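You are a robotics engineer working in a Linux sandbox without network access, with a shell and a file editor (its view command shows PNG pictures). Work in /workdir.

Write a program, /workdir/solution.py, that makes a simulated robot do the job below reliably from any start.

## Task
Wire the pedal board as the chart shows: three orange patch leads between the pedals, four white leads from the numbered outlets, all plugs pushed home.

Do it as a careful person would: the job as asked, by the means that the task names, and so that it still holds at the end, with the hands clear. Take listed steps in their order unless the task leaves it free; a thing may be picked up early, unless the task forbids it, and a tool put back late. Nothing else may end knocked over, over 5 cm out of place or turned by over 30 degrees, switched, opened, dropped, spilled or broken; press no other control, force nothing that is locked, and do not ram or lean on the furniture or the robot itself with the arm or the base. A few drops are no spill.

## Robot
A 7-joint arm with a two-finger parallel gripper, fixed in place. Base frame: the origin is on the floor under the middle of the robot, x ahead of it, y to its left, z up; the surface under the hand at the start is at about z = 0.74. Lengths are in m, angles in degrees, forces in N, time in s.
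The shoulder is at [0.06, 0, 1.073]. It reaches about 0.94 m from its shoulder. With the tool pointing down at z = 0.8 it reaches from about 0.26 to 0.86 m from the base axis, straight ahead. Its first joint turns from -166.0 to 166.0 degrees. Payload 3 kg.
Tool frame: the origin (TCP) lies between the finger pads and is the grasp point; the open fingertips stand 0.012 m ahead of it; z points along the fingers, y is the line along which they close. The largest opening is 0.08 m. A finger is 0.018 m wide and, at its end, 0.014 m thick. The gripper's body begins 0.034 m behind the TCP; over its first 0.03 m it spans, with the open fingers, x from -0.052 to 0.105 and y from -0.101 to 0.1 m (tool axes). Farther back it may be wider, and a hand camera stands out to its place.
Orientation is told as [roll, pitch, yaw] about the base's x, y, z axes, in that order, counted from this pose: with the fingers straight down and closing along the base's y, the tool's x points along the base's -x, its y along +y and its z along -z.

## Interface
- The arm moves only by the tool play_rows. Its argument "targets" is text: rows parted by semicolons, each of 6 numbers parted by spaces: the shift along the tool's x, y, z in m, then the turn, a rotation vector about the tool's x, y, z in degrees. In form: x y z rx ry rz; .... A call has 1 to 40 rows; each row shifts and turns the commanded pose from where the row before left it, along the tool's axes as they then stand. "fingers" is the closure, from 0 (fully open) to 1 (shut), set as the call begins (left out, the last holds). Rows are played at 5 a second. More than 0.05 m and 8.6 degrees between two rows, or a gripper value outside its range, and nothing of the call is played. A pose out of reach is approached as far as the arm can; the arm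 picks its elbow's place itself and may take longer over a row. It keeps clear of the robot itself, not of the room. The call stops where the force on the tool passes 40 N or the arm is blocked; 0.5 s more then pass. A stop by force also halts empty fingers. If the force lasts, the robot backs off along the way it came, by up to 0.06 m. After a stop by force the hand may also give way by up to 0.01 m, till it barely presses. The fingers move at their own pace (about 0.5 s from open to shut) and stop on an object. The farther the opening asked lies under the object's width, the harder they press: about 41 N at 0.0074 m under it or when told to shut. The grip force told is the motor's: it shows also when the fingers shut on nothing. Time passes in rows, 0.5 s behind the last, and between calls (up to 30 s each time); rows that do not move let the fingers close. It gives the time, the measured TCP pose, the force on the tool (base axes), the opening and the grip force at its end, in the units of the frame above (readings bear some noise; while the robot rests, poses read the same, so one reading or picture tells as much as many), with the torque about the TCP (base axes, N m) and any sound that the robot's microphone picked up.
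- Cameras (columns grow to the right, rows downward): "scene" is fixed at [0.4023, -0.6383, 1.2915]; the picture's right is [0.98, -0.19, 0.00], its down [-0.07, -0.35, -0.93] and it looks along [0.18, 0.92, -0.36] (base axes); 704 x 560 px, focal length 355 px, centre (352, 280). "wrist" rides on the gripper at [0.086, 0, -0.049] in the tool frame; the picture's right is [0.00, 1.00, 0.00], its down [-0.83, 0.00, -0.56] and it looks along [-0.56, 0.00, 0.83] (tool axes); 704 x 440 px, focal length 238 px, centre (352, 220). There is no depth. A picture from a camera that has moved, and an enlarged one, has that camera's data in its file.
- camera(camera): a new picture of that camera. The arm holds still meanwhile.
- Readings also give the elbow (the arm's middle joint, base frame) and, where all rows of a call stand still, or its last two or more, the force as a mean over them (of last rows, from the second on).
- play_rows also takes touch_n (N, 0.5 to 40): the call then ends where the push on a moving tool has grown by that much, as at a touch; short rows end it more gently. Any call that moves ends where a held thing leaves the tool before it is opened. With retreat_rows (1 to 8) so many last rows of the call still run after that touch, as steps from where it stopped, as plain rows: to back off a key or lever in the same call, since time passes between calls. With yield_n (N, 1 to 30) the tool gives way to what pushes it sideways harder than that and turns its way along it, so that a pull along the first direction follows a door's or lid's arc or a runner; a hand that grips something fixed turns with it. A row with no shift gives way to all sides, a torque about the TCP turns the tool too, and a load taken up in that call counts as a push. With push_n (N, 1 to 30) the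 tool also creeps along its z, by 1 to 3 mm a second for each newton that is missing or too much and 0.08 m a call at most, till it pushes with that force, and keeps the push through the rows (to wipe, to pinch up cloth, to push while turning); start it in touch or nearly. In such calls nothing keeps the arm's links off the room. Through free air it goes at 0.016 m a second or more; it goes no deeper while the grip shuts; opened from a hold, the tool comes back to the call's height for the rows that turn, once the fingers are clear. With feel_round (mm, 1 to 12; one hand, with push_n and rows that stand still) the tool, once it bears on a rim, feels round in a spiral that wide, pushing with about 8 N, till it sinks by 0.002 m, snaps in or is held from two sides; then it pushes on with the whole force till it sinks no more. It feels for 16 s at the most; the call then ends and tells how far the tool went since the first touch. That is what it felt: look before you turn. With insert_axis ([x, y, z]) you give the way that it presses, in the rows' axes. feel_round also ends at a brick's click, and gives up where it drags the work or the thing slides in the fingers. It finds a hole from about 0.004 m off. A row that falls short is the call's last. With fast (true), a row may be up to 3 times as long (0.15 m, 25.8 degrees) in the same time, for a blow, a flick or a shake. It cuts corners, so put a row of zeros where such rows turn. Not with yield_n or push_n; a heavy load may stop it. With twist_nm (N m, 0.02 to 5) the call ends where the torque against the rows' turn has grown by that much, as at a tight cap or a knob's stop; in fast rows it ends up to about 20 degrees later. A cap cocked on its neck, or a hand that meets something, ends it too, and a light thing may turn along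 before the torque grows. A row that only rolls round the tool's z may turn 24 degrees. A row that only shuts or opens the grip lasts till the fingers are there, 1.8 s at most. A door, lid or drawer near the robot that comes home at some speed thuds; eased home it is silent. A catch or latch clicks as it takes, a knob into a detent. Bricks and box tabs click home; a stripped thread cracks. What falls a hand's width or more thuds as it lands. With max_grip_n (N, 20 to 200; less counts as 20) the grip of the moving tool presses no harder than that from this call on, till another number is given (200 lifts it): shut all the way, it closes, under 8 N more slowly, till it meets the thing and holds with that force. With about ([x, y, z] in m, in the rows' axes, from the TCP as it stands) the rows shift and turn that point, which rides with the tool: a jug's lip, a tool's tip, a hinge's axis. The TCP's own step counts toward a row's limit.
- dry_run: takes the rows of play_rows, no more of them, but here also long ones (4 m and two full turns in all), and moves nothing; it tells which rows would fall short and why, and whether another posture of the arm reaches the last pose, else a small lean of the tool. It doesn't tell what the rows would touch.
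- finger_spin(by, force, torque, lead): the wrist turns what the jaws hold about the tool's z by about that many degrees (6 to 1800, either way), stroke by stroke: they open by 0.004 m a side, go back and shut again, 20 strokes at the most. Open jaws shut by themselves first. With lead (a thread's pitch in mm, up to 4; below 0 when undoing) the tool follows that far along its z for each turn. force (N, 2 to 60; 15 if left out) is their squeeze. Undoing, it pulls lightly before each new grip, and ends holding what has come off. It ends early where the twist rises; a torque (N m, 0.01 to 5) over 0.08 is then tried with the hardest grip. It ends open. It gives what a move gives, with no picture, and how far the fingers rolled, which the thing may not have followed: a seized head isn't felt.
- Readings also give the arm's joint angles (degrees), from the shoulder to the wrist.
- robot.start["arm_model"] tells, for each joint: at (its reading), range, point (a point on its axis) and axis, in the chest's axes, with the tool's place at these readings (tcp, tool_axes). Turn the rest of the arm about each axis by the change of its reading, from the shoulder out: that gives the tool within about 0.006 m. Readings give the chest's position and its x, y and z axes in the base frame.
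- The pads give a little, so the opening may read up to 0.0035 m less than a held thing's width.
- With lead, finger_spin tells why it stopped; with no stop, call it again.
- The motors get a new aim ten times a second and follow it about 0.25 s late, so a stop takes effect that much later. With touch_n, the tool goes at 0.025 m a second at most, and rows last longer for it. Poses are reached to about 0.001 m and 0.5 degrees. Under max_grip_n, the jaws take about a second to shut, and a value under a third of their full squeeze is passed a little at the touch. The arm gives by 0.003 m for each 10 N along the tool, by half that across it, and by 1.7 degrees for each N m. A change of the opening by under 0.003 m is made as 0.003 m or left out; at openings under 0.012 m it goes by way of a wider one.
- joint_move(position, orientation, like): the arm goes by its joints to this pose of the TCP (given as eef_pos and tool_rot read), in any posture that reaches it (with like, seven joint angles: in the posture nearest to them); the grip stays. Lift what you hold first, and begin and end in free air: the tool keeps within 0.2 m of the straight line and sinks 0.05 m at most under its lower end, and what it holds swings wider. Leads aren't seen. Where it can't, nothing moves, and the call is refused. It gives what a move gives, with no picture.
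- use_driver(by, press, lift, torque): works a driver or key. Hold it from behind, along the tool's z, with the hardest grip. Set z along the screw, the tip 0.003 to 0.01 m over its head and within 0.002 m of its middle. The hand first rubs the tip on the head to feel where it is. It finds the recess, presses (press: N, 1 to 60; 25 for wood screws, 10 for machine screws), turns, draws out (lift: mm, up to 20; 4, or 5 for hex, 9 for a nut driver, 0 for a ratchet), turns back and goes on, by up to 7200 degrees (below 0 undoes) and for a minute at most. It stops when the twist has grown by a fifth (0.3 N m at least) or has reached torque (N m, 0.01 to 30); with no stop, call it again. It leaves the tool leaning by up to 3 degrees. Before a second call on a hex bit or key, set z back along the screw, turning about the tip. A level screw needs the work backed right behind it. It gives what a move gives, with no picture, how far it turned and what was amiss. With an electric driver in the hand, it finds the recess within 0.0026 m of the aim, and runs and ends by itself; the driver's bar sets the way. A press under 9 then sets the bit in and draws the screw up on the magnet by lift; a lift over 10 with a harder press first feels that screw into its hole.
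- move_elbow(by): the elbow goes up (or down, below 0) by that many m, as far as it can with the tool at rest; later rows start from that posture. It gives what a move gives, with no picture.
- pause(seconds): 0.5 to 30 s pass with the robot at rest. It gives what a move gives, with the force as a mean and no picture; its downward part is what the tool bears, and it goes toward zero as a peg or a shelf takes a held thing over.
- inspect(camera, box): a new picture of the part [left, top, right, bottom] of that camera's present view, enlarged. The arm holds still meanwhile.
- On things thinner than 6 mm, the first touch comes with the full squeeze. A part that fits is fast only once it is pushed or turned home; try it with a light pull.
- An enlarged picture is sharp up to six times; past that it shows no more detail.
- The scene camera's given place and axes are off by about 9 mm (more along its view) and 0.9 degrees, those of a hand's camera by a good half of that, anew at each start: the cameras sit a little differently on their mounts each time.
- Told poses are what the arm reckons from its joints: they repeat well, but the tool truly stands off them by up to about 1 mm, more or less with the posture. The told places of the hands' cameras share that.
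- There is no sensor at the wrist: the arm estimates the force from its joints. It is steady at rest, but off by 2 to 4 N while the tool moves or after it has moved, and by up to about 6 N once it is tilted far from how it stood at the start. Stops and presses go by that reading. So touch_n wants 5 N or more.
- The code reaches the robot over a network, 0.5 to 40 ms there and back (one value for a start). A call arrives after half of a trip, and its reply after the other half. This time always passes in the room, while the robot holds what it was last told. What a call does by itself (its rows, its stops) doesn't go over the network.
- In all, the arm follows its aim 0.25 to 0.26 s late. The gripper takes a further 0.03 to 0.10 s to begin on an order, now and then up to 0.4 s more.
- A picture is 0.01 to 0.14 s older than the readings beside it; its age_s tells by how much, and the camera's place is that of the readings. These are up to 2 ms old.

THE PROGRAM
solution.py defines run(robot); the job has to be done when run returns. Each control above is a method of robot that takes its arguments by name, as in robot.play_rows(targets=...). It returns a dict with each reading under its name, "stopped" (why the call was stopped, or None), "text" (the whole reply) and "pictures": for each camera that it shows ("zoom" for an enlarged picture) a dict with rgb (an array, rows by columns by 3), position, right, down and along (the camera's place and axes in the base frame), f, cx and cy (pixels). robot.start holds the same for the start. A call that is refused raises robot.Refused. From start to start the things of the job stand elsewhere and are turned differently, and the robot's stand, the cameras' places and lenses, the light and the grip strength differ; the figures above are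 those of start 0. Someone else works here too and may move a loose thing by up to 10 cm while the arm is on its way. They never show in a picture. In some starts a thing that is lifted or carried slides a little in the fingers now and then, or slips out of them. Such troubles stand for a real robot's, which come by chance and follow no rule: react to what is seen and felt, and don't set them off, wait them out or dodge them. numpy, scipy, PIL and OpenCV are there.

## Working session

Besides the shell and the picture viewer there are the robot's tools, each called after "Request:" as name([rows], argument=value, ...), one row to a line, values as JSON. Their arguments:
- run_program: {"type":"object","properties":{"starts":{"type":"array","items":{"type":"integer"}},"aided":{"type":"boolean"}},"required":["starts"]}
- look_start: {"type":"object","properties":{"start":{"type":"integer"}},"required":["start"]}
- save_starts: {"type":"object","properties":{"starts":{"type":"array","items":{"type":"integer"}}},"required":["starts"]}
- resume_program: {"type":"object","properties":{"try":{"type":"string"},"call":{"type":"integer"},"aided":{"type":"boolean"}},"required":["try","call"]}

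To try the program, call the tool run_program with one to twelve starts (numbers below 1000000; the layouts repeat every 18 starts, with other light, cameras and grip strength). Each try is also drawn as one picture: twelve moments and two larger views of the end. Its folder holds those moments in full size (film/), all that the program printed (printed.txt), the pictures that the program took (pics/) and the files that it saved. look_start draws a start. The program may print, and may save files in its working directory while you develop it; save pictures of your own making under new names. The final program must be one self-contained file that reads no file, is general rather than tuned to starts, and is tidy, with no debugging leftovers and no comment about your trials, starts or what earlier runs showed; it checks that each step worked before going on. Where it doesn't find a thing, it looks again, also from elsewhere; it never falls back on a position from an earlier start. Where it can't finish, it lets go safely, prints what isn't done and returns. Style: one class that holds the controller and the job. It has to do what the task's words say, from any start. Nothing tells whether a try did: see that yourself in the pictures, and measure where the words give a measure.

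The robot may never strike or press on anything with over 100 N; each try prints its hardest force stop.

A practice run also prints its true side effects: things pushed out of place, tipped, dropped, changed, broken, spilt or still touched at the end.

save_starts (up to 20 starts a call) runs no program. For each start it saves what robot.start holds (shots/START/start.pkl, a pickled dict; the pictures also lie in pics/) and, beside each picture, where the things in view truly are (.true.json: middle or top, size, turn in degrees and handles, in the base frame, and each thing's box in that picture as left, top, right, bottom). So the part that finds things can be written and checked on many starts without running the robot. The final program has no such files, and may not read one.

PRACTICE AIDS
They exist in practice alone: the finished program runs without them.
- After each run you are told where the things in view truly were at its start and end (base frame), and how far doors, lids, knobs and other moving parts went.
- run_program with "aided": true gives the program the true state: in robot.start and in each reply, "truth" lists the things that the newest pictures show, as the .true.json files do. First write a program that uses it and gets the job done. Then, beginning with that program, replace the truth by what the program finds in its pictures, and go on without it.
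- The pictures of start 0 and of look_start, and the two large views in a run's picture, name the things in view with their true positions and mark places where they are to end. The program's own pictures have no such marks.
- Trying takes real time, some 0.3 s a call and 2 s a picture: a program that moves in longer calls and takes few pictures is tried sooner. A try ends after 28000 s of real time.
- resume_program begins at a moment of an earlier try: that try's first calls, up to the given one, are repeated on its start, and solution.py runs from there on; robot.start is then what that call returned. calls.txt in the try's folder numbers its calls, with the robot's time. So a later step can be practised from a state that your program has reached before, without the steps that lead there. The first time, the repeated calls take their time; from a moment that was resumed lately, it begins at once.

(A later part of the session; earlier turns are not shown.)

```bash
cd /workdir && cat src/20_board.py
```

```text
    # ------------------------------------------------------------------ finding the board

    @staticmethod
    def pedal_colours(rgb):
        """How red, yellow, blue and green each pixel is, with the picture's colour cast taken out."""
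        image = cv2.GaussianBlur(rgb, (0, 0), 0.8).astype(np.float32)
        pixels = image[::4, ::4].reshape(-1, 3)
        light, top = pixels.mean(1), pixels.max(1)
        pale = (light > np.percentile(light, 60)) & (top < 250) & (pixels.min(1) > 0.55 * top)
        if pale.sum() > 50:
            image /= np.median(pixels[pale] / light[pale, None], 0)
        r, g, b = cv2.split(image + 6)
        return cv2.merge([ramp(r / np.maximum(g, b), 1.6, 2.2) * ramp(b / g, 0.6, 0.8),
                          ramp(np.minimum(r, 1.25 * g) / b, 1.7, 2.3) * ramp(g / r, 0.62, 0.72),
                          ramp(b / r, 1.9, 2.6) * ramp(b / g, 1.3, 1.5),
                          ramp(g / np.maximum(r, b), 1.2, 1.45)])

    def place_by_colours(self, views):
        """Moves the board's frame to the best row of red, yellow, blue and green; tells whether there is one."""
        reach, cell = 1.1, 0.008
        side = int(2 * reach / cell)
        corner = np.array([-reach, -reach, SOCKET_Z])
        colours = np.max([rectify(view, self.pedal_colours(view.rgb), corner, cell * ALONG, cell * INTO, (side, side))
                          for view in views], 0)
        colours = cv2.split(cv2.GaussianBlur(colours, (0, 0), 0.028 / cell) + np.float32(0.03))
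        best = (-1.0,)
        for spin in range(0, 360, 4):
            match = 1.0
            for colour, x in zip(colours, PEDAL_X):
                shift = turn("z", spin) @ [x, 0.042, 0] / cell
                match = match * cv2.warpAffine(colour, np.array([[1, 0, -shift[0]], [0, 1, -shift[1]]]), (side, side))
            row, column = np.unravel_index(match.argmax(), match.shape)
            best = max(best, (match[row, column] ** 0.25, column * cell - reach, row * cell - reach, spin))
        if best[0] > 0.4:
            self.shift_board(best[1], best[2], 0, best[3])
        return best[0] > 0.4

    def place_by_pedals(self, view):
        """Moves the board's frame to where the pedals' outlines fit their colours in a view; tells whether they do."""
        colours = cv2.split(cv2.morphologyEx(self.pedal_colours(view.rgb), cv2.MORPH_CLOSE, np.ones((9, 9))))
        across, deep = np.linspace(-0.042, 0.042, 4), np.linspace(0.005, 0.106, 4)
        inside = np.vstack([grid(across, deep, [PEDAL_TOP]), grid(across, [0], [0.031])])
        best = np.zeros(3)
        for step, count, blur in ((0.012, 12, 5), (0.003, 5, 2), (0.001, 3, 1.5)):
            offsets = best + grid(*[np.arange(-count, count + 1)] * 3) * [step, step, step / 0.24]
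            shift, spin = offsets[:, :1] + 1j * offsets[:, 1:2], np.exp(1j * offsets[:, 2:])
            match = 0
            for colour, x in zip(colours, PEDAL_X):
                outside = np.vstack([grid(across, [0.118], [PEDAL_TOP]), grid(across, [0], [0.015]),
                                     grid([0.054 * np.sign(x)], deep, [PEDAL_TOP])])
                for points, sign in ((inside, 1), (outside, -1)):
                    flat = shift + spin * (x + points[:, 0] + 1j * points[:, 1])
                    spots = np.stack(np.broadcast_arrays(flat.real, flat.imag, points[:, 2]), -1)
                    match = match + sign * sample(cv2.GaussianBlur(colour, (0, 0), blur), project(view, spots)).mean(1) / 4
            best = offsets[match.argmax()]
        if match.max() > 0.25:
            self.shift_board(best[0], best[1], 0, np.degrees(best[2]))
        return match.max() > 0.25

    def shift_board(self, x, y, z, spin):
        self.board = self.board + np.r_[turn("z", self.board[3]) @ [x, y, z], spin]

    @staticmethod
    def socket_match(face, kind, cell, blur):
        """Correlation of a rectified face with the rings of a socket, for each pixel as the middle."""
        half = int(0.0052 / cell)
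        radius = np.hypot(*np.mgrid[-2 * half:2 * half + 1, -2 * half:2 * half + 1]) * cell
        if kind == "patch":
            rings = np.select([radius < 0.0033, radius < 0.0062], [0.1, 1.0], 0.5)
        else:
            rings = np.select([radius < 0.0029, radius < 0.0042, radius < 0.0056], [0.1, 1.0, 0.1], 0.7)
        rings = cv2.GaussianBlur(rings.astype(np.float32), (0, 0), blur / cell)[half:-half, half:-half]
        disc = (radius[half:-half, half:-half] <= 0.0052).astype(np.float32)
        rings = (rings - np.average(rings, weights=disc)) * disc
        grey = face.min(2).astype(np.float32)
        mean = cv2.filter2D(grey, -1, disc / disc.sum())
        spread = np.maximum(cv2.filter2D(grey * grey, -1, disc / disc.sum()) - mean * mean, 0) + 9
        return cv2.filter2D(grey, -1, rings / np.linalg.norm(rings)) / np.sqrt(spread * disc.sum())

    def place_by_sockets(self, view):
        """Moves the board's frame to where the whole row of sockets fits a view; returns the mean match."""
        cell, corner = 0.0006, np.array([-0.33, 0, SOCKET_Z + 0.05])
        face = rectify(view, view.rgb, corner, cell * ALONG, -cell * UP, (1100, 166))
        maps = {kind: cv2.dilate(self.socket_match(face, kind, cell, 0.0009), np.ones((3, 3)))
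                for kind in ("patch", "power")}
        best = (-1.0,)
        y, z, x = np.meshgrid(np.arange(-0.03, 0.031, 0.002), np.arange(-0.008, 0.009, 0.004),
                              np.arange(-0.016, 0.017, 0.001))
        shifts = np.column_stack([x.ravel(), y.ravel(), z.ravel()])
        for spin in np.arange(-5, 5.1, 0.4):
            match = 0
            for socket, kind in zip(SOCKETS @ turn("z", spin).T, SOCKET_KINDS):
                rays = socket + shifts - view.at
                spots = view.at - corner - rays * (view.at[1] / rays[:, 1:2])
                match = match + sample(maps[kind], spots[:, [0, 2]] * [1 / cell, -1 / cell]) / 16
            best = max(best, (match.max(), *shifts[match.argmax()], spin))
        if best[0] > 0.5:
            self.shift_board(*best[1:])
        return best[0]

    def spot_socket(self, view, index, within):
        """The pixel of an empty socket's middle, if it shows within that distance of where it is expected."""
        pixel = project(view, SOCKETS[index])
        grain = np.linalg.norm(SOCKETS[index] - view.at) / view.f
        if grain > 0.0017 or (pixel < 12).any() or (pixel > np.array(view.rgb.shape[1::-1]) - 12).any():
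            return None
        cell = 0.00025
        rim, half = int(0.0055 / cell), int((within + 0.0055) / cell)
        corner = SOCKETS[index] + half * cell * (UP - ALONG)
        face = rectify(view, view.rgb, corner, cell * ALONG, -cell * UP, (2 * half + 1,) * 2)
        found = peak(self.socket_match(face, SOCKET_KINDS[index], cell, 0.0003 + 0.4 * grain)[rim:-rim, rim:-rim])
        if found is None or found[1] < 0.62:
            return None
        column, row = (found[0] + rim) * cell
        return project(view, corner + column * ALONG - row * UP)

    def adjust(self, pictures, within):
        """Fits the board's place and the camera's mount to the sockets; returns their number and the misfit."""
        sightings = []
        for picture in pictures:
            view = self.view_of(picture)
            spots = {index: self.spot_socket(view, index, within) for index in range(16)}
            spots = {index: pixel for index, pixel in spots.items() if pixel is not None}
            if spots:
                sightings.append((picture, SOCKETS[list(spots)], np.array(list(spots.values()))))
        count = sum(len(points) for _, points, _ in sightings)
        if count < 6:
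            return count, np.inf

        def misfit(values):
            parts = [(project(self.view_of(picture, values[:4], values[4:]), points) - pixels).ravel()
                     * 240 / picture["f"] for picture, points, pixels in sightings]
            priors = np.r_[(values[2] - BENCH_Z) / 0.004, values[4:7] / 0.006, values[7:] / 0.01]
            return np.concatenate(parts + [0.15 * priors])

        fit = least_squares(misfit, np.r_[self.board, self.mount], loss="soft_l1", f_scale=0.3,
                            x_scale=[0.001] * 3 + [0.1] + [0.001] * 6, max_nfev=30)
        self.board, self.mount = fit.x[:4], fit.x[4:]
        return count, np.median(np.abs(fit.fun[:2 * count]))

    def spot_board(self):
        """Places the board roughly by its colours, looking about with the hand until they show."""
        pictures = self.robot.start["pictures"]
        position, axes = self.aimed()
        for swing in (None, 25, -25, 50, -50, -75, -100):
            if swing is not None:
                spin = turn("z", swing)
                self.move((spin @ position * [1, 1, 0] + 0.36 * UP, spin @ axes))
                pictures = {name: self.robot.camera(camera=name)["pictures"][name] for name in ("wrist", "scene")}
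            if self.place_by_colours([self.view_of(picture) for picture in pictures.values()]):
                return True
        return False

    def survey_board(self):
        """Places the board exactly and calibrates the camera from views that are turned against each other."""
        if not self.spot_board():
            return False
        self.look_down(OVERVIEW, -22, opening=0.02)
        above = self.shoot().picture
        self.place_by_pedals(self.view_of(above))
        for back, height in ((0.18, 0.17), (0.16, 0.15), (0.2, 0.2)):
            self.travel((np.array([0, -back, height]), attitude(0, 15)), opening=FULL_OPENING)
            picture = self.shoot().picture
            if self.place_by_sockets(self.view_of(picture)) > 0.5 and self.adjust([picture], 0.003)[1] < 0.4:
                break
        else:
            return False
        pictures = [picture]
        for x, y, z, heading, lean, roll in ((-0.07, -0.11, 0.12, -32, 14, -10), (0, -0.09, 0.17, 0, -18, 0),
                                             (0.07, -0.11, 0.12, 32, 14, 10), (0, -0.12, 0.12, 0, 0, 0)):
            self.travel((np.array([x, y, z]), attitude(heading, lean, roll)))
            self.travel(self.aimed())
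            pictures.append(self.shoot_at(SOCKETS[7:9].mean(0), 1.7).picture)
            self.adjust(pictures, 0.007)
        count, misfit = self.adjust(pictures, 0.002)
        self.names = [self.name_patch(self.view_of(above), x, 0) for x in PEDAL_X[::3]]
        return count >= 24 and misfit < 0.3

    @staticmethod
    def name_patch(view, x, margin):
        """The part of a pedal's top that bears its name, with a margin of some millimetres."""
        corner = np.array([x - 0.042 - margin / 1000, 0.034 + margin / 1000, PEDAL_TOP])
        patch = rectify(view, view.rgb, corner, 0.0005 * ALONG, -0.0005 * INTO, (168 + 4 * margin, 64 + 4 * margin))
        return cv2.GaussianBlur(patch.astype(np.float32), (0, 0), 1.5)

    def name_shifts(self, view):
        """How far the names of the two outer pedals lie from their places; None if they don't show near them."""
        shifts = []
        for x, name in zip(PEDAL_X[::3], self.names):
            found = peak(cv2.matchTemplate(self.name_patch(view, x, 20), name, cv2.TM_CCOEFF_NORMED))
            if found is None or found[1] < 0.6:
                return None
            shifts.append((found[0] - 40) * [0.0005, -0.0005])
        return np.array(shifts)

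    def follow_board(self, picture):
        """Moves the board's frame along with the board in a picture from above; tells whether it has stayed."""
        shifts = self.name_shifts(self.view_of(picture))
        if shifts is not None and np.abs(shifts).max() < 0.0028:
            return True
        if shifts is None:
            self.place_by_pedals(self.view_of(picture))
        for _ in range(2):
            shifts = self.name_shifts(self.view_of(picture))
            if shifts is not None:
                self.shift_board(*shifts.mean(0), 0, np.degrees((shifts[1, 1] - shifts[0, 1]) / (2 * PEDAL_X[3])))
        return False

    def shoot_at(self, point, zoom):
        """An enlarged picture round a point."""
        lens = self.robot.start["pictures"]["wrist"]
        size = np.array(lens["rgb"].shape[1::-1])
        view = self.hand_view(*self.pose())
        half = size / zoom / 2
        middle = np.clip(project(view, point), half, size - half)
        return self.shoot(np.r_[middle - half, middle + half].round())

    def hand_view(self, position, axes):
        """The wrist camera's whole view, without a picture, for a pose of the tool."""
        lens = self.robot.start["pictures"]["wrist"]
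        told = turn("y", -34.2) @ turn("z", 90)
        return Record(at=position + axes @ (CAMERA_AT + told @ self.mount[:3]), f=lens["f"],
                      axes=axes @ told @ Rotation.from_rotvec(self.mount[3:]).as_matrix(),
                      centre=np.array([lens["cx"], lens["cy"]]) - 0.5)
```

```bash
cd /workdir && cat src/30_fit.py src/40_leads.py
```

```text
    # ------------------------------------------------------------------ a plug's exact pose

    @staticmethod
    def outline(kind, held):
        """Edge points of a plug and their tangents, as (along, toward the eye, sideways), with weights."""
        shape = PLUGS[kind]
        edge = shape.half - 0.001
        points, tangents, weights = [], [], []
        for along, radius, span, weight in ((-shape.boot, 0.003, 90, 0.7), (-shape.half, shape.collar, 60, 0.9),
                                            (-edge, shape.radius, 105, 1.0), (edge, shape.radius, 60, 1.6),
                                            (shape.tip - 0.0025, shape.pin, 60, 0.3)):
            for angle in np.radians(np.arange(-span, span + 1, 15)):
                points.append([along, radius * np.cos(angle), radius * np.sin(angle)])
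                tangents.append([0, -np.sin(angle), np.cos(angle)])
                weights.append(weight)
        for begin, end, count, weight in (((-shape.boot, 0.003), (-shape.half, 0.004), 4, 1.0),
                                          ((-edge, shape.radius), (edge, shape.radius), 0 if held else 10, 1.0),
                                          ((0.026, shape.pin), (0.043, shape.pin), 4 if kind == "patch" else 0, 0.5)):
            run = np.subtract(end, begin)
            for share, side in itertools.product(np.linspace(0.1, 0.9, count), (-1, 1)):
                along, radius = begin + share * run
                points.append([along, 0, side * radius])
                tangents.append([run[0], 0, side * run[1]])
                weights.append(weight)
        return np.array(points), unit(np.array(tangents)), np.array(weights) / np.sum(weights)

    @staticmethod
    def edge_field(view, grain):
        """Edges of a picture as doubled-angle vectors, of a length near one wherever an edge is distinct."""
        image = cv2.GaussianBlur(np.log(view.rgb.astype(np.float32) + 12), (0, 0), grain)
        gx, gy = (cv2.Sobel(image, -1, *order, scale=grain / 8) for order in ((1, 0), (0, 1)))
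        xx, yy, xy = (gx * gx).sum(2), (gy * gy).sum(2), (gx * gy).sum(2)
        strength = np.sqrt(xx + yy) + 1e-6
        scale = strength * (strength + 0.04)
        return cv2.merge([(yy - xx) / scale, -2 * xy / scale])

    def outline_match(self, view, field, outline, places, axes):
        """How well each of many poses of a plug lies on the edges of a view."""
        points, tangents, weights = outline
        sideways = unit(np.cross(axes, view.at - places))
        frames = np.stack([axes, np.cross(sideways, axes), sideways], 1)
        spots = places[:, None] + points @ frames
        pixels = project(view, spots)
        dx, dy = np.moveaxis(project(view, spots + 0.0005 * tangents @ frames) - pixels, -1, 0)
        edges = sample(field, pixels)
        return ((edges[..., 0] * (dx * dx - dy * dy) + edges[..., 1] * 2 * dx * dy) / (dx * dx + dy * dy + 1e-9)) @ weights

    def fit_outline(self, views, kind, pose_of, spread, held=False):
        """Searches, coarse to fine, the offsets for which pose_of lays a plug on the edges; gives them and the match."""
        outline = self.outline(kind, held)
        middle = pose_of(np.zeros((1, len(spread))))[0][0]
        scales = [view.f / np.linalg.norm(middle - view.at) for view in views]
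        fields = [self.edge_field(view, max(0.00012 * scale, 0.9)) for view, scale in zip(views, scales)]
        random = np.random.default_rng(0)
        offsets = random.normal(size=(4000, len(spread))) * spread
        offsets[0] = 0
        for blur in (0.0005, 0.0004, 0.0003, 0.0002, 0.00015, 0.0001, 0.0001, 0.0001, 0.0001):
            places, axes = pose_of(offsets)
            match = np.mean([self.outline_match(view, cv2.GaussianBlur(field, (0, 0), blur * scale), outline, places, axes)
                             for view, field, scale in zip(views, fields, scales)], 0)
            order = np.argsort(0.003 * np.square(offsets / spread).sum(1) - match)[:30]
            best, score = offsets[order], match[order[0]]
            parents = best[random.integers(30, size=(3, 500))]
            jitter = random.normal(size=parents[0].shape) * np.array(spread) * blur / 0.005
            offsets = np.vstack([best, parents[0] + 0.6 * (parents[1] - parents[2]) + jitter])
        return best[:8].mean(0), score

    def fit_lying(self, views, plug, spread=(0.0012, 0.0012, 0.002, 2.5, 4)):
        """A plug's pose from close views, starting from a rough one."""
        def pose_of(offsets):
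            pitch = np.radians(plug.pitch + offsets[:, 4:])
            return plug.at + offsets[:, :3], direction(plug.heading + offsets[:, 3]) * np.cos(pitch) + UP * np.sin(pitch)

        offsets, match = self.fit_outline(views, plug.kind, pose_of, spread)
        return Record(kind=plug.kind, at=plug.at + offsets[:3], heading=plug.heading + offsets[3],
                      pitch=plug.pitch + offsets[4], match=match, cord=plug.cord)

    def fit_held(self, view, held):
        """Where a plug sits between the fingers: its middle in the tool's frame and the lean that levels it."""
        position, axes = self.pose()
        view = Record(**{**vars(view), "at": (view.at - position) @ axes, "axes": axes.T @ view.axes})

        def pose_of(offsets):
            lean = np.radians(held.lean + offsets[:, 3])
            return held.at + offsets[:, :3], np.column_stack([-np.cos(lean), np.zeros_like(lean), np.sin(lean)])

        offsets, match = self.fit_outline([view], held.kind, pose_of, (0.003, 0.0006, 0.0018, 11), held=True)
        return Record(kind=held.kind, at=held.at + offsets[:3], lean=held.lean + offsets[3], match=match)

    def fit_seated(self, view, index):
        """How far the plug in a socket stands out from its home; None if no plug shows there."""
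        plug = self.seated(index)
        pin = PLUGS[plug.kind].tip - PLUGS[plug.kind].half

        def pose_of(offsets):
            out = np.clip(0.002 + offsets[:, :1], -0.008, pin)
            axes = unit(INTO + np.radians(offsets[:, 3:]) @ [ALONG, UP] * (1 + 3 * np.maximum(out, 0) / pin))
            return SOCKETS[index] + offsets[:, 1:3] @ [ALONG, UP] - (out + PLUGS[plug.kind].half) * axes, axes

        offsets, match = self.fit_outline([view], plug.kind, pose_of, (pin / 3, 0.001, 0.0002, 0.7, 0.7))
        return 0.002 + offsets[0] if match > 0.4 else None

    # ------------------------------------------------------------------ finding the leads

    @staticmethod
    def map_bench(views, middle, size, cell):
        """Lays views of one pose on the bench and tells for each cell how orange, pale and covered it is."""
        corner = np.array([middle[0] - size[0] / 2, middle[1] + size[1] / 2, MAP_Z])
        cells = (int(size[0] / cell), int(size[1] / cell))
        image = seen = None
        for view in views:
            layer = rectify(view, view.rgb.astype(np.float32) + 8, corner, cell * ALONG, -cell * INTO, cells)
            inside = cv2.erode((layer.min(2) >= 8).astype(np.uint8), np.ones((3, 3))) > 0
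            if image is None:
                image, seen = layer, inside
            elif (inside & seen).any():
                image[inside] = layer[inside] * np.median(image[inside & seen] / layer[inside & seen], 0)
                seen |= inside
        seen &= (corner[1] - cell * np.arange(cells[1]) < -0.012)[:, None]
        red, green, blue = cv2.split(np.log(cv2.GaussianBlur(np.maximum(image, 8), (0, 0), 0.7)))
        local, plain, bare = [], seen, seen
        for layer, within in ((red - blue, 0.09), (green - blue, 0.07), (np.minimum(red, blue), 0.9)):
            layer = np.where(seen, layer - np.median(layer[seen]), 0).astype(np.float32)
            steps = np.clip(128.5 + 100 * layer, 0, 255).astype(np.uint8)
            level = (cv2.medianBlur(steps, int(0.025 / cell) * 2 + 1) - np.float32(128)) / 100
            local.append(layer - level)
            plain, bare = plain & (np.abs(level) < within), bare & (np.abs(layer) < within)
        _, parts = cv2.connectedComponents(plain.astype(np.uint8))
        bare = bare & (parts == np.bincount(parts[plain], minlength=1).argmax()) & (np.abs(local[2]) < 0.15)
        bare = cv2.morphologyEx(bare.astype(np.uint8), cv2.MORPH_OPEN, np.ones((int(0.012 / cell),) * 2))
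        top = np.zeros(seen.shape, np.uint8)
        if bare.any():
            cv2.fillConvexPoly(top, cv2.convexHull(cv2.findNonZero(bare)), 1)
        orange, pale = ramp(local[0], 0.45, 0.8), ramp(local[2], 0.1, 0.34)
        covered = np.maximum(ramp(local[0], 0.06, 0.15), pale)
        return Record(corner=corner, cell=cell, eye=views[0].at, image=image, seen=seen.astype(np.float32), top=top > 0,
                      orange=orange, pale=pale, covered=covered, metal=(covered * (1 - orange) + pale) / 2)

    @staticmethod
    def on_map(bench, layer, points, outside=0):
        return sample(layer, (points[..., :2] - bench.corner[:2]) * [1, -1] / bench.cell, outside)

    @staticmethod
    def seen_at(bench, point):
        """Where a raised point shows on a map."""
        return bench.eye + (point - bench.eye) * (bench.eye[2] - MAP_Z) / (bench.eye[2] - point[2])

    def plug_match(self, bench, kind, poses):
        """How much the map looks like a plug at each pose (x, y, heading), 0 to 1."""
        along = direction(poses[:, 2])[:, None, :2]
        across = along[..., ::-1] * [1, -1]

        def share(layer, lengthwise, sideways):
            spots = grid(lengthwise, sideways) / 1000
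            return self.on_map(bench, layer, poses[:, None, :2] + spots[:, :1] * along + spots[:, 1:] * across).mean(1)

        if kind == "patch":
            parts = ((3, share(bench.metal, np.linspace(-14, 14, 6), [-5, -2, 2, 5])),
                     (3, share(bench.orange, [-28, -24, -21, -18], [-1.5, 1.5])),
                     (1.5, share(np.maximum(bench.covered, 0.3), [20, 26, 32, 38, 43], [-1.2, 1.2])),
                     (1, 1 - share(bench.pale, [19, 23], [-5.5, 5.5])),
                     (1, 1 - share(bench.orange, [-13, -10], [-2, 2])),
                     (1, 1 - share(bench.covered, np.linspace(-14, 14, 4), [-9.5, 9.5]) * 0.8))
        else:
            parts = ((6, share(bench.pale, np.linspace(-11, 11, 5), [-4.2, -1.5, 1.5, 4.2])),
                     (3, share(bench.pale, [-31, -27, -23, -19, -16], [-0.6, 0.6])),
                     (2.5, 1 - share(bench.pale, [16.5, 19, 26], [-3, 0, 3])),
                     (1, 1 - share(bench.pale, [-27, -23], [-5.5, 5.5])),
                     (1, 1 - share(bench.pale, np.linspace(-11, 11, 4), [-8.5, 8.5]) * 0.8))
        return np.exp(sum(weight * np.log(0.05 + 0.95 * part) for weight, part in parts) / 5)

    def find_plugs(self, bench):
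        """The plugs that lie on a map, best first."""
        stride = int(0.002 / bench.cell)
        blobs = bench.top & (cv2.GaussianBlur(bench.covered, (0, 0), 0.003 / bench.cell) > 0.75) & (
            cv2.GaussianBlur(bench.pale, (0, 0), 0.006 / bench.cell) > 0.25)
        spots = np.argwhere(blobs[::stride, ::stride])[:, ::-1] * [1, -1] * stride * bench.cell + bench.corner[:2]
        if not len(spots):
            return []
        found = []
        nudges = grid(*[np.linspace(-0.002, 0.002, 9)] * 2, np.linspace(-6, 6, 9))
        for kind in PLUGS:
            headings = np.arange(-180, 180, 10)
            match = np.array([self.plug_match(bench, kind, np.column_stack([spots, np.full(len(spots), heading)]))
                              for heading in headings])
            poses, match = np.column_stack([spots, headings[match.argmax(0)]]), match.max(0)
            while match.max() > 0.15:
                near = poses[match.argmax()] + nudges
                fine = self.plug_match(bench, kind, near)
                x, y, heading = near[fine > 0.97 * fine.max()].mean(0)
                found.append(Record(kind=kind, at=np.array([x, y, PLUGS[kind].radius]), heading=wrap(heading), pitch=0.0,
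                                    match=fine.max(), socket=None))
                match[np.linalg.norm(spots - poses[match.argmax(), :2], axis=1) < 0.009] = 0
        plugs = []
        boots = [Record(at=self.seen_at(bench, SOCKETS[index] - 0.035 * INTO), heading=0.0) for index in self.filled]
        for plug in sorted(found, key=lambda plug: -plug.match):
            rivals = plugs + boots if plug.match < 0.7 else plugs
            if plug.match > 0.3 and not any(self.overlap(plug, other) for other in rivals):
                plugs.append(plug)
        return plugs

    @staticmethod
    def overlap(one, other):
        lines = [plug.at[:2] + np.linspace(-0.012, 0.012, 7)[:, None] * direction(plug.heading)[:2] for plug in (one, other)]
        return np.linalg.norm(lines[0][:, None] - lines[1], axis=2).min() < 0.006

    def cord_end(self, bench, plug):
        """Where a plug's cord begins on a map, and the heading in which it leaves."""
        point = self.seen_at(bench, plug.at - PLUGS[plug.kind].boot * direction(plug.heading))
        return np.array([point[0], point[1], plug.heading + 180])

    def trace_cord(self, bench, kind, begin, ends=(), length=CORD_LENGTH):
        """Follows a cord for its length; gives the cost and the trail to each of the ends and, last, to anywhere."""
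        own = bench.orange if kind == "patch" else bench.pale
        support = cv2.GaussianBlur(own, (0, 0), 0.0008 / bench.cell) + 0.25 * bench.covered * (1 - own) + 0.2 * (1 - bench.seen)
        toll = -np.log(np.clip(support, 0.03, 0.8) / 0.8).astype(np.float32)
        step, turns = 0.005, np.array([-45, -30, -19, -11, -5, 0, 5, 11, 19, 30, 45])
        ends = np.reshape(ends, (-1, 3))
        trails = (begin + grid([-0.002, 0, 0.002], [-0.002, 0, 0.002], [-10, 0, 10]))[:, None]
        costs, best = np.zeros(len(trails)), [Record(cost=np.inf)] * (len(ends) + 1)
        for run in np.arange(step, length + 0.04, step):
            headings = (trails[:, -1, 2:] + turns).ravel()
            stride = step * direction(headings)[:, :2]
            places = np.repeat(trails[:, -1, :2], len(turns), 0) + stride
            costs = (costs[:, None] + (turns / 20) ** 2).ravel() + 0.5 * (
                self.on_map(bench, toll, places, 1.4) + self.on_map(bench, toll, places - stride / 2, 1.4))
            states = np.column_stack([places, headings])
            order = np.argsort(costs)
            keys = np.round(states[order] / [0.002, 0.002, 12]).astype(np.int64) % [1000, 1000, 30] @ [30000, 30, 1]
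            order = order[np.sort(np.unique(keys, return_index=True)[1])[:250]]
            states, costs = states[order], costs[order]
            trails = np.concatenate([trails[order // len(turns)], states[:, None]], 1)
            if run > length - 0.06:
                miss = np.square((states[:, None, :2] - ends[:, :2]) / 0.005).sum(2)
                miss += np.square(wrap(states[:, 2:] + 180 - ends[:, 2]) / 30)
                totals = costs + np.pad(miss.T, ((0, 1), (0, 0))) + ((run - length) / 0.015) ** 2
                best = [Record(cost=total.min(), trail=trails[total.argmin()]) if total.min() < old.cost else old
                        for old, total in zip(best, totals)]
        return best

    def pair_plugs(self, bench, kind, plugs):
        """Pairs loose plugs, and those of half-made wires, by their cords and by how they were paired before.
        A plug without a partner gets an unseen one where its cord seems to end."""
        wires = [wire for wire in self.wires if SOCKET_KINDS[wire[0]] == kind and not self.filled.issuperset(wire)]
        ends = [self.seated(index) for wire in wires for index in wire if index in self.filled]
        fixed = len(ends)
        ends += [plug for plug in plugs if plug.kind == kind][:2 * len(wires) - fixed + 3]
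        if not wires or not ends:
            return []
        starts = np.array([self.cord_end(bench, plug) for plug in ends])
        traces = [self.trace_cord(bench, kind, start, starts) for start in starts]
        lengths = np.array([[trace.cost for trace in row] for row in traces])
        before = np.array([next((number for number, lead in enumerate(self.leads) for end in lead.ends if end.match > 0
                                 and end.kind == kind and np.linalg.norm(end.at - plug.at) < 0.012), np.nan) for plug in ends])
        doubts = np.array([-12 * np.log(min(plug.match / 0.8, 1)) for plug in ends])
        both, apart = doubts + doubts[:, None], np.abs(before - before[:, None])
        costs = np.minimum(np.minimum(lengths[:, :-1], lengths[:, :-1].T), (48 if len(wires) == 1 else 70) + 4 * both)
        costs += both + 6 * (apart > 0.5) - 6 * (apart < 0.5)
        costs[:fixed, :fixed] = np.inf
        singles = np.where(np.arange(len(ends)) < fixed, 62, 44 + 3 * doubts + 0.3 * lengths[:, -1])

        @functools.cache
        def cheapest(left, count):
            if count == 0 or not left:
                return 62 * count, ()
            first, rest = left[0], left[1:]
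            options = [cheapest(rest, count)] if first >= fixed else []
            for second in rest + (-1,):
                cost, pairs = cheapest(tuple(other for other in rest if other != second), count - 1)
                options.append((cost + (singles[first] if second < 0 else costs[first, second]), pairs + ((first, second),)))
            return min(options)

        leads = []
        for first, second in cheapest(tuple(range(len(ends))), len(wires))[1]:
            if second >= 0 and lengths[second, first] < lengths[first, second]:
                first, second = second, first
            plug, trace = ends[first], traces[first][second]
            x, y, heading = trace.trail[-1]
            other = ends[second] if second >= 0 else Record(
                kind=kind, at=np.array([x, y, PLUGS[kind].radius]) + PLUGS[kind].boot * direction(heading),
                heading=wrap(heading), pitch=0.0, match=0.0, socket=None)
            plug.cord, other.cord = trace.trail, trace.trail[::-1] + [0, 0, 180]
            if trace.cost > 40:
                plug.cord = traces[first][-1].trail
                other.cord = traces[second][-1].trail if second >= 0 else other.cord
            leads.append(Record(kind=kind, ends=sorted([plug, other], key=lambda end: end.at[0]), trace=trace.cost))
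        return leads

    @staticmethod
    def seated(index):
        """The plug as it sits when it is home in a socket."""
        kind = SOCKET_KINDS[index]
        return Record(kind=kind, at=SOCKETS[index] - PLUGS[kind].half * INTO, heading=0.0, pitch=0.0, match=1.0, socket=index)

    def look_down(self, eye, lean, **options):
        """Brings the camera to a place, or as far behind it as reach calls for, and points it at what lies below."""
        for ease in range(0, 40, 3):
            axes = attitude(0, lean + ease)
            position = eye - axes @ CAMERA_AT - eye[2] * np.tan(np.radians(0.8 * ease)) * INTO
            if self.stretch(position, axes) < MAX_STRETCH - 0.005:
                break
        self.travel((position, axes), **options)

    def look_over(self, aside=0.0):
        """Checks the board's place, maps the bench and brings the list of leads up to date; tells whether it could."""
        for _ in range(4):
            self.look_down(OVERVIEW, -22)
            view = self.shoot()
            if self.follow_board(view.picture):
                break
        else:
            return False
        if aside:
            self.look_down(OVERVIEW + aside * ALONG, -22)
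            view = self.shoot()
        views = [view] + [self.shoot_at(np.array([side, -0.16, 0]), 2.1) for side in (-0.19, 0.19)]
        self.bench = self.map_bench(views, (0, -0.21), (0.92, 0.46), 0.001)
        plugs = self.find_plugs(self.bench)
        self.leads = [lead for kind in PLUGS for lead in self.pair_plugs(self.bench, kind, plugs)]
        return True
```

```bash
cd /workdir && cat src/50_grasp.py src/60_plug.py
```

```text
    # ------------------------------------------------------------------ taking a plug

    def stretch(self, position, axes):
        """How far the wrist is from the shoulder."""
        wrist = position - 0.2104 * axes[:, 2] - self.to_board(self.shoulder, axes)[0]
        lengthwise = wrist @ axes[:, 2]
        return np.hypot(lengthwise, np.linalg.norm(wrist - lengthwise * axes[:, 2]) - 0.088)

    @staticmethod
    @functools.cache
    def hand_points(opening):
        """Points on the fingers and on the lower side of the hand, in the tool's frame."""
        x, share, z, side = grid([-0.0095, 0, 0.0095], np.linspace(0, 1, 5), np.linspace(FINGER_AHEAD, -0.03, 8), [-1, 1]).T
        thickness = np.interp(z, [-0.018, FINGER_AHEAD], [0.026, FINGER_THICK])
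        body = [grid([-0.02, -0.01, 0, 0.01, 0.02], np.linspace(-0.1, 0.1, 41), [-0.036]),
                grid([-0.026, 0.026], np.linspace(-0.102, 0.102, 5), [-0.06]), grid([-0.053], [-0.035, 0, 0.035], [-0.044]),
                grid([0.097], [-0.02, 0.02], [-0.047]), grid([0.114], [-0.02, 0.02], [-0.07])]
        return np.vstack([np.column_stack([x, side * (opening / 2 + share * thickness), z])] + body)

    def headroom(self, position, axes, opening, from_above=True):
        """The least height of the hand above the board, the plugs in it and, for all but the fingers, the leads."""
        points = self.hand_points(opening)
        x, y, z = (position + points @ axes.T).T
        ground = np.where(points[:, 2] > -0.033, -1.0, 0.012)
        for front, height in ((-0.01, 0.023), (-0.002, PEDAL_TOP + 0.001), (0.04, 0.09)):
            ground[(y > front) & (np.abs(x) < BOARD_HALF + 0.005)] = height
        for index in self.filled:
            shape = PLUGS[SOCKET_KINDS[index]]
            radius = np.select([y > -2 * shape.half - 0.002, y > -shape.half - shape.boot - 0.006], [shape.radius, 0.004], -1) + 0.001
            near = (np.abs(x - SOCKET_X[index]) < radius) & (from_above | (z > SOCKET_Z - radius - 0.004))
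            ground[near] = np.maximum(ground[near], SOCKET_Z + radius[near])
        return (z - ground).min()

    def socket_attitude(self, index, lean):
        """The tool's axes for pushing a plug into a socket, rolled as far as reach calls for."""
        side = np.sign(self.to_board(self.shoulder, np.eye(3))[0][0] - SOCKET_X[index])
        for roll in range(9):
            axes = attitude(0, lean, side * roll)
            if self.stretch(SOCKETS[index] - 0.015 * INTO, axes) < MAX_STRETCH:
                break
        return axes

    @staticmethod
    def standing(point, heading, lean):
        """The pose in which the fingertips stand on the bench and close on a point that lies low over it."""
        slant = np.radians(lean)
        rise = FINGER_AHEAD * np.cos(slant) + FINGER_HALF_WIDTH * abs(np.sin(slant)) + 0.0003
        position = point - direction(heading) * (rise - MAP_Z) * np.tan(slant)
        return np.r_[position[:2], rise], attitude(heading, lean)

    def grasp_pose(self, plug, along, heading, lean):
        """The pose for closing on a place along a plug; it is raised as far as the plug is."""
        position, axes = self.standing(plug.at + along * direction(plug.heading), heading, lean)
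        position[2] += max(0, plug.at[2] - 0.005 * np.sin(np.radians(plug.pitch)) - PLUGS[plug.kind].radius - 0.0015)
        return position, axes

    def clutter(self, bench, plug):
        """The places, one for each square millimetre, where other things than a plug and its cord cover a map."""
        shape, forward = PLUGS[plug.kind], direction(plug.heading)
        middle, sight = self.seen_at(bench, plug.at), bench.eye - plug.at
        widening = np.hypot(1, sight @ np.cross(forward, UP) / sight[2])
        others = (cv2.erode(bench.covered, None) > 0.6).astype(np.uint8)
        for line, radius in ((plug.cord[:40], shape.cord + 0.001), (middle + np.outer([-shape.boot, 0], forward), 0.004),
                             (middle + np.outer([0.003 - shape.half, shape.half - 0.003], forward), shape.radius),
                             (middle + np.outer([0, shape.tip], forward), shape.pin)):
            cells = ((line[:, :2] - bench.corner[:2]) * [1, -1] / bench.cell * 16).round().astype(np.int32)
            cv2.polylines(others, [cells], False, 0, round(2 * (radius * widening + 0.001) / bench.cell) + 2, shift=4)
        stride = round(0.001 / bench.cell)
        spots = np.argwhere(others[::stride, ::stride])[:, ::-1] * [0.001, -0.001] + bench.corner[:2]
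        return spots[np.linalg.norm(spots - plug.at[:2], axis=1) < 0.2]

    @staticmethod
    def area_in(spots, point, heading, back, ahead, half_width):
        """How many of the places lie in a rectangle that is laid along a heading."""
        x, y = direction(heading)[:2]
        along, sideways = np.array([[x, y], [y, -x]]) @ (spots - point[:2]).T
        return np.count_nonzero((along > back) & (along < ahead) & (np.abs(sideways) < half_width))

    def area_under(self, spots, point, heading, opening):
        reach = FINGER_HALF_WIDTH + 0.0015
        return self.area_in(spots, point, heading, -reach, reach, opening / 2 + FINGER_THICK + 0.001)

    def plan_grasp(self, plug, spots, index):
        """The cheapest way to take a plug for a socket.  Where cords are in the way, the fingers land beside
        them and push them off on their way along the plug; where the hand lacks room, they close on it askew."""
        shape, forward = PLUGS[plug.kind], direction(plug.heading)
        spots = spots[np.linalg.norm(spots - plug.at[:2], axis=1) < 0.1]
        wide = 2 * shape.radius + 0.008
        ways = [(abs(along + 0.002) * 150 + tight * 200 + abs(skew) / 12, along, along, skew,
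                 wide / np.cos(np.radians(skew)) + 2 * FINGER_HALF_WIDTH * np.tan(np.radians(abs(skew))) - tight)
                for along in (-0.002, 0.001, -0.005, -0.008) for tight in (0, 0.003) for skew in (0, -12, 12, -24, 24, -36, 36)]
        astray = np.abs((plug.cord[:9, :2] - plug.at[:2]) @ np.cross(forward, UP)[:2]) > 0.0035
        straight = shape.boot + 0.005 * np.r_[astray, True].argmax()
        for place in np.arange(FINGER_HALF_WIDTH - straight, shape.tip + 0.03, 0.003):
            opening = wide - 0.002 if abs(place) < shape.half + 0.012 else 0.013 if place < shape.tip + 0.012 else 0.002
            ways += [(2.5 + abs(place) * 60 + abs(along + 0.002) * 150, along, place, 0, opening) for along in (-0.002, -0.008)]
        ways = sorted((cost + min(self.area_under(spots, plug.at + place * forward, plug.heading + skew, opening) / 6, 10),
                       along, place, plug.heading + skew, opening) for cost, along, place, skew, opening in ways)
        ahead = self.area_in(spots, plug.at, plug.heading, 0, shape.tip + 0.005, shape.radius + 0.005)
        behind = self.area_in(spots, plug.at, plug.heading, -0.05, 0, shape.radius + 0.005)
        crossed = min(ahead / 20, 2) + min(behind / 20, 2) + min(ahead / 15, behind / 15, 4)
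        best = Record(cost=30, grasp=None)
        for lean in (0, 3, 6, 9, 12, 15, 18, 21, 24, -6, -12):
            short = self.stretch(SOCKETS[index] - 0.015 * INTO, self.socket_attitude(index, lean)) - MAX_STRETCH
            for cost, along, place, heading, opening in ways:
                cost += crossed + (lean / 15) ** 2 + max(short, 0) * 400
                if cost >= best.cost:
                    break
                if not HEADINGS[0] <= heading <= HEADINGS[1]:
                    continue
                grasp, landing = self.grasp_pose(plug, along, heading, lean), self.grasp_pose(plug, place, heading, lean)
                if (self.stretch(*grasp) < MAX_STRETCH + 0.003 and self.headroom(*landing, max(wide, opening)) > 0
                        and self.headroom(*grasp, max(wide, opening), from_above=False) > 0):
                    back = shape.tip + 0.005 if ahead > 8 or place < along - 0.004 else 0.012
                    best = Record(cost=cost, lean=lean, grasp=grasp, landing=landing, opening=opening, wide=wide, back=back)
        return best

    def look_close(self, plug, aside):
        """Finds a plug again from close above; returns it with the view and what lies round it, or None."""
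        self.look_down(np.array([plug.at[0] + aside, min(plug.at[1], -0.06), 0.2]), -15)
        view = self.shoot_at(plug.at, 2.2)
        bench = self.map_bench([view], plug.at, (0.24, 0.2), 0.0005)
        known = [end for lead in self.leads for end in lead.ends if end.match > 0 and end is not plug and end.socket is None]
        within, angle = (0.015, 30) if plug.match > 0 else (0.06, 70)
        for found in self.find_plugs(bench):
            if (found.kind == plug.kind and np.linalg.norm(found.at - plug.at) < within and abs(wrap(found.heading - plug.heading)) < angle
                    and not any(end.kind == found.kind and np.linalg.norm(end.at - found.at) < 0.007 for end in known)):
                found.cord = self.trace_cord(bench, plug.kind, self.cord_end(bench, found), length=0.07)[0].trail
                return found, view, self.clutter(bench, found)
        return None

    def grip(self, kind):
        """Grips a plug with full force, but not so far that a cord alone would be crushed; tells whether it is held."""
        self.set_opening(2 * PLUGS[kind].radius - 0.0078)
        return self.holding(kind)

    def holding(self, kind):
        return -0.0036 < self.reading["finger_gap"] - 2 * PLUGS[kind].radius < 0.0005

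    def rise(self, back=0.0):
        """Draws the open fingers back by that much and rises clear of the board."""
        position, axes = self.aimed()
        path = []
        if back > 0.002:
            path = [position + 0.002 * UP, position + 0.002 * UP - back * direction(heading_of(-axes[:, 0]))]
        path.append(np.r_[([position] + path)[-1][:2], max(position[2] + 0.02, 0.1)])
        self.travel(*[(point, axes) for point in path])

    def let_go(self, opening=0.02, back=0.0):
        self.set_opening(max(opening, self.reading["finger_gap"] + 0.005))
        self.rise(back)

    def land(self, position, axes, opening=None):
        """Lowers the fingers to a pose, by touch wherever they could meet something; tells whether they got near it."""
        arched = position[1] > -0.12 and any(abs(SOCKET_X[index] - position[0]) < 0.045 for index in self.filled)
        free = max(position[2] + 0.024, 0.062 * arched)
        self.move((position + 0.06 * UP, axes), (np.r_[position[:2], free], axes), opening=opening)
        self.move((position, axes), touch_n=9)
        return self.pose()[0][2] < position[2] + 0.007

    def take(self, plug, index):
        """Grasps a plug that lies on the bench and lifts it; returns how it is held, or None."""
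        tries = self.attempts["take", index]
        found = self.look_close(plug, (0, -0.04, 0.04)[tries % 3])
        if found is None:
            return None
        plug, view, spots = found
        plan = self.plan_grasp(plug, spots, index)
        if plan.grasp is None:
            return None
        self.travel((plan.grasp[0] + 0.065 * UP, plan.grasp[1]), opening=plan.opening)
        plug = self.fit_lying([view, self.shoot_at(plug.at, 2.5)], plug)
        plan = self.plan_grasp(plug, spots, index)
        if plug.match < 0.25 or plan.grasp is None or plan.cost > 18 + 4 * tries:
            return None
        (position, axes), landing = plan.grasp, plan.landing[0]
        clear = 0.0016 * UP * (np.linalg.norm(position - landing) > 0.001)
        there = self.land(landing + clear, axes, plan.opening)
        if there and clear.any():
            self.set_opening(plan.wide)
            self.move((position + clear, axes), touch_n=12)
            there = np.linalg.norm(self.pose()[0] - position) < 0.008
            if there:
                self.move((self.aimed()[0] - clear, axes), touch_n=9)
        taken_at = self.pose()[0]
        if not (there and self.grip(plug.kind)):
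            self.let_go(plan.wide, (taken_at - landing) @ direction(plug.heading))
            return None
        self.draw_out(plug.kind, plan.back)
        self.source = taken_at - plan.back * direction(plug.heading), axes
        return Record(kind=plug.kind, at=(plug.at - taken_at) @ axes * [1, 0, 1], lean=plan.lean - plug.pitch)

    def put_down(self, kind, position, axes):
        """Lays the plug that is in the hand on the bench and lets go of it."""
        if self.holding(kind):
            here, level = self.aimed()
            self.travel((np.array([here[0], min(here[1], -0.05 - PLUGS[kind].tip), CARRY_Z]), level),
                        (np.r_[position[:2], CARRY_Z], axes))
            self.land(position + 0.002 * UP, axes)
        self.let_go()

    def draw_out(self, kind, back):
        """Draws a grasped plug backward from under what lies across its pin or hangs over it, and then up."""
        position, axes = self.aimed()
        forward = direction(heading_of(-axes[:, 0]))
        low = position - back * forward + 0.005 * UP
        tip = low + PLUGS[kind].tip * forward
        overhung = any(abs(SOCKET_X[index] - tip[0]) < 0.025 for index in self.filled)
        low[1] -= max(tip[1] + (0.06 if overhung else 0.02), 0)
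        self.move((low, axes), (np.r_[low[:2], CARRY_Z], axes), step=0.02)

    # ------------------------------------------------------------------ freeing a plug

    def plan_tug(self, plug, other, index):
        """Where to pinch a plug's cord and where to drag it, so that the plug comes to lie in the open."""
        shape, spots = PLUGS[plug.kind], self.clutter(self.bench, plug)
        jitter = np.random.default_rng(self.attempts.total())
        pinches = []
        for number, (x, y, heading) in enumerate(plug.cord[:30]):
            point, run = np.array([x, y, 0.0]), 0.005 * number
            for skew in (0, -25, 25):
                facing = wrap(heading + skew + (180 if abs(wrap(heading + skew)) > 90 else 0))
                cost = self.area_under(spots, point, facing, 0.014) / 4 + 25 * run + abs(skew) / 20 + jitter.random()
                pinches += [(cost + abs(lean) / 15, run, tuple(point), facing, lean, heading + 180) for lean in (0, 12, 24)]
        for _, run, point, facing, lean, heading in sorted(pinches):
            point = np.array(point)
            pinch = self.standing(point, facing, lean)
            if facing > HEADINGS[0] and self.stretch(*pinch) < MAX_STRETCH and self.headroom(*pinch, 0.014) > 0:
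                break
        else:
            return None
        best = None
        for way, distance in itertools.product(range(80, 281, 25), (0.04, 0.065, 0.09)):
            goal = point + distance * direction(way)
            trailing = heading_of(plug.at - goal)
            laid = Record(kind=plug.kind, heading=trailing, pitch=0.0,
                          at=goal + (run + shape.boot) * direction(trailing) + shape.radius * UP, cord=np.empty((0, 3)))
            release = self.standing(goal, np.clip(facing + np.clip(wrap(trailing - heading), -45, 45), HEADINGS[0], 90), lean)
            taut = other.socket is not None and np.linalg.norm(goal - other.at) > CORD_LENGTH - run - 0.03
            if taut or goal[1] < -0.28 or max(abs(goal[0]), abs(laid.at[0])) > BOARD_HALF or self.headroom(*release, 0.014) <= 0:
                continue
            cost = self.plan_grasp(laid, spots, index).cost + 20 * max(laid.at[1] + 0.1, 0) + 1.5 * jitter.random()
            cost += self.area_in(spots, point, way, 0, distance + 0.01, 0.014) / 60
            if best is None or cost < best.cost:
                best = Record(cost=cost, pinch=pinch, release=release)
        return best

    def tug(self, plug, other, index):
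        """Drags a plug that cannot be taken where it lies to a better place, by its cord."""
        plan = self.plan_tug(plug, other, index)
        if plan is None:
            return
        position, axes = plan.pinch
        self.travel((position + 0.12 * UP, axes), (position + 0.06 * UP, axes), opening=0.014)
        if self.land(position, axes):
            self.set_opening(2 * PLUGS[plug.kind].cord - 0.0012)
            goal, turned = plan.release
            if self.move((position + 0.014 * UP, axes), (goal + 0.014 * UP, turned), touch_n=6):
                self.move((goal + 0.005 * UP, turned))
        self.set_opening(0.015)
        position, axes = self.aimed()
        self.move((position + 0.05 * UP, axes), touch_n=6)
        self.let_go()

    # ------------------------------------------------------------------ plugging in

    def carry(self, held, *poses):
        """Moves with a plug in the hand and tells whether it is still there."""
        return self.holding(held.kind) and self.travel(*poses, step=0.04) and self.holding(held.kind)

    def sight(self, held, index):
        """Measures the plug in the hand and, if it shows, the socket."""
        position, axes = self.pose()
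        view = self.shoot_at(position + axes @ (held.at - [0.01, 0, 0]), 3.2)
        pixel = self.spot_socket(view, index, 0.0035)
        return self.fit_held(view, held), None if pixel is None else cast(view, pixel, SOCKETS[index], UP)

    def fit_to_push(self, held, index):
        """Whether the plug's pose in the hand is known and leaves the hand room at the socket."""
        axes = self.socket_attitude(index, held.lean)
        position = self.seated(index).at - axes @ held.at
        return held.match > 0.36 and -16 < held.lean < 36 and self.headroom(position - 0.002 * INTO, axes, 0.012) > -0.002

    def line_up(self, held, index):
        """Brings a plug before a socket and measures both; returns how it is held and the socket's place, or None."""
        shape = PLUGS[held.kind]
        side = 1 if self.pose()[0][0] > SOCKET_X[index] else -1
        for aside in (0.012 * side, -0.012 * side):
            if not self.carry(held, (np.array([SOCKET_X[index] + aside, -0.1 - shape.half, CARRY_Z]), attitude(0, min(held.lean, 4)))):
                return None
            held, socket = self.sight(held, index)
            if socket is not None and self.fit_to_push(held, index):
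                break
        else:
            if not self.attempts["take", index] or not self.fit_to_push(held, index):
                return None
            socket = SOCKETS[index]
        level = self.socket_attitude(index, held.lean)
        near = socket - (shape.tip + 0.025) * INTO - level @ held.at
        if not self.carry(held, (np.r_[near[:2], CARRY_Z - 0.008] - 0.012 * INTO, level), (near, level)):
            return None
        again, nearer = self.sight(held, index)
        if np.linalg.norm(again.at - held.at) < 0.002 and abs(again.lean - held.lean) < 2:
            again.at, again.lean = (again.at + held.at) / 2, (again.lean + held.lean) / 2
        return (again, socket if nearer is None else nearer) if self.fit_to_push(again, index) else None

    def feed(self, position, axes, limit):
        """Moves toward the board by touch; tells whether the way was free."""
        for _ in range(3):
            if self.move((position, axes), touch_n=limit) or self.force()[1] < -7:
                break
        return self.force()[1] > -7

    def press(self, position, axes, overruns):
        """Presses toward the board, step by step past a place, until a plug snaps; then eases off."""
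        for overrun in overruns:
            self.move((position + overrun * INTO, axes), touch_n=38)
            if self.snapped or self.force()[1] < -37:
                break
        self.move((np.array([position[0], self.pose()[0][1] - 0.0005, position[2]]), axes))

    def shove(self, index, socket, axes):
        """With the fingers loosely round a plug in its socket, grips its boot and presses its body from behind.
        Tells whether there is a plug."""
        shape = PLUGS[SOCKET_KINDS[index]]
        behind = socket - 2 * shape.half * INTO - axes @ [-FINGER_HALF_WIDTH, 0, 0.007]
        behind[1] -= 0.005 * max(axes[1, 2], 0)
        self.travel((behind - 0.008 * INTO, axes))
        out = self.fit_seated(self.shoot_at(socket - 0.015 * INTO, 3.2), index)
        if out is None:
            return False
        self.move((behind - (socket[1] + out + 0.004) * INTO, axes))
        self.set_opening(0.0035)
        self.press(behind, axes, np.arange(0.002, 0.0141, 0.003))
        self.set_opening(2 * shape.radius + 0.005)
        return True

    def push_in(self, held, index, socket):
        """Feeds a plug into its socket and pushes until it snaps; tells whether it found the hole."""
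        shape = PLUGS[held.kind]
        pin = shape.tip - shape.half
        axes = self.socket_attitude(index, held.lean)
        mouth = socket - shape.tip * INTO - axes @ held.at
        self.snapped = False
        if self.feed(mouth - 0.004 * INTO, axes, 8):
            mouth = mouth - 0.7 * (self.pose()[0] - self.aimed()[0]) * [1, 0, 1]
            self.feed(mouth + (0.004 + 0.3 * pin) * INTO, axes, 11)
        if self.pose()[0][1] < mouth[1] + 0.002 and not self.snapped:
            return False
        self.press(mouth + pin * INTO, axes, (0.003, 0.006, 0.008))
        self.set_opening(2 * shape.radius + 0.005)
        for _ in range(2):
            if not self.snapped and not self.shove(index, socket, axes):
                return True
        self.filled.add(index)
        if self.snapped:
            self.home.add(index)
        return True

    def insert(self, held, index):
        """Pushes the plug that is in the hand into a socket, or else puts it back; tells whether it is in."""
        for up in (0, 0, 0.0012, -0.0012):
            lined = self.line_up(held, index)
            if lined is None:
                break
            held, socket = lined
            if self.push_in(held, index, socket + up * UP):
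                self.rise()
                return index in self.filled
            position, axes = self.aimed()
            self.move((position - 0.025 * INTO, axes))
        self.put_down(held.kind, *self.source)
        return False

    def plug_in(self, plug, index):
        held = self.take(plug, index)
        if held is None or not self.insert(held, index):
            return False
        vars(plug).update(vars(self.seated(index)))
        return True

    def pull_out(self, index):
        """Draws a plug out of its socket; returns how it is held, or None."""
        plug = self.seated(index)
        shape = PLUGS[plug.kind]
        lean = next((lean for lean in range(0, 16, 3) if self.stretch(plug.at, self.socket_attitude(index, lean)) < MAX_STRETCH), 15)
        axes = self.socket_attitude(index, lean)
        held = Record(kind=plug.kind, at=np.array([0, 0, 0.006]), lean=lean)
        position = plug.at - axes @ held.at
        self.travel((position + 0.1 * UP, axes), (position + 0.06 * UP, axes), opening=2 * shape.radius + 0.006)
        if self.land(position, axes) and self.grip(plug.kind):
            for back in (0.004, 0.008, 0.012, shape.tip - shape.half + 0.02):
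                self.move((position - back * INTO, axes), touch_n=38)
        if not self.holding(plug.kind):
            self.let_go()
            return None
        self.filled.discard(index)
        self.home.discard(index)
        return held

    def lay_back(self, index):
        """Pulls a plug out and lays it on a bare place farther back, which draws its lead away from the board."""
        held = self.pull_out(index)
        if held is None:
            return
        places = grid(np.arange(-0.3, 0.301, 0.01), np.arange(-0.22, -0.15, 0.01), [0])
        under = self.on_map(self.bench, np.maximum(self.bench.covered, ~self.bench.top),
                            places[:, None] + grid(np.linspace(-0.03, 0.03, 15), np.linspace(-0.03, 0.04, 15), [0]), 1)
        wish = np.array([1.2 * SOCKET_X[index], -0.2, 0])
        place = places[np.argmin(under.mean(1) + np.linalg.norm(places - wish, axis=1))]
        self.put_down(held.kind, *self.standing(place, 0, held.lean))
```

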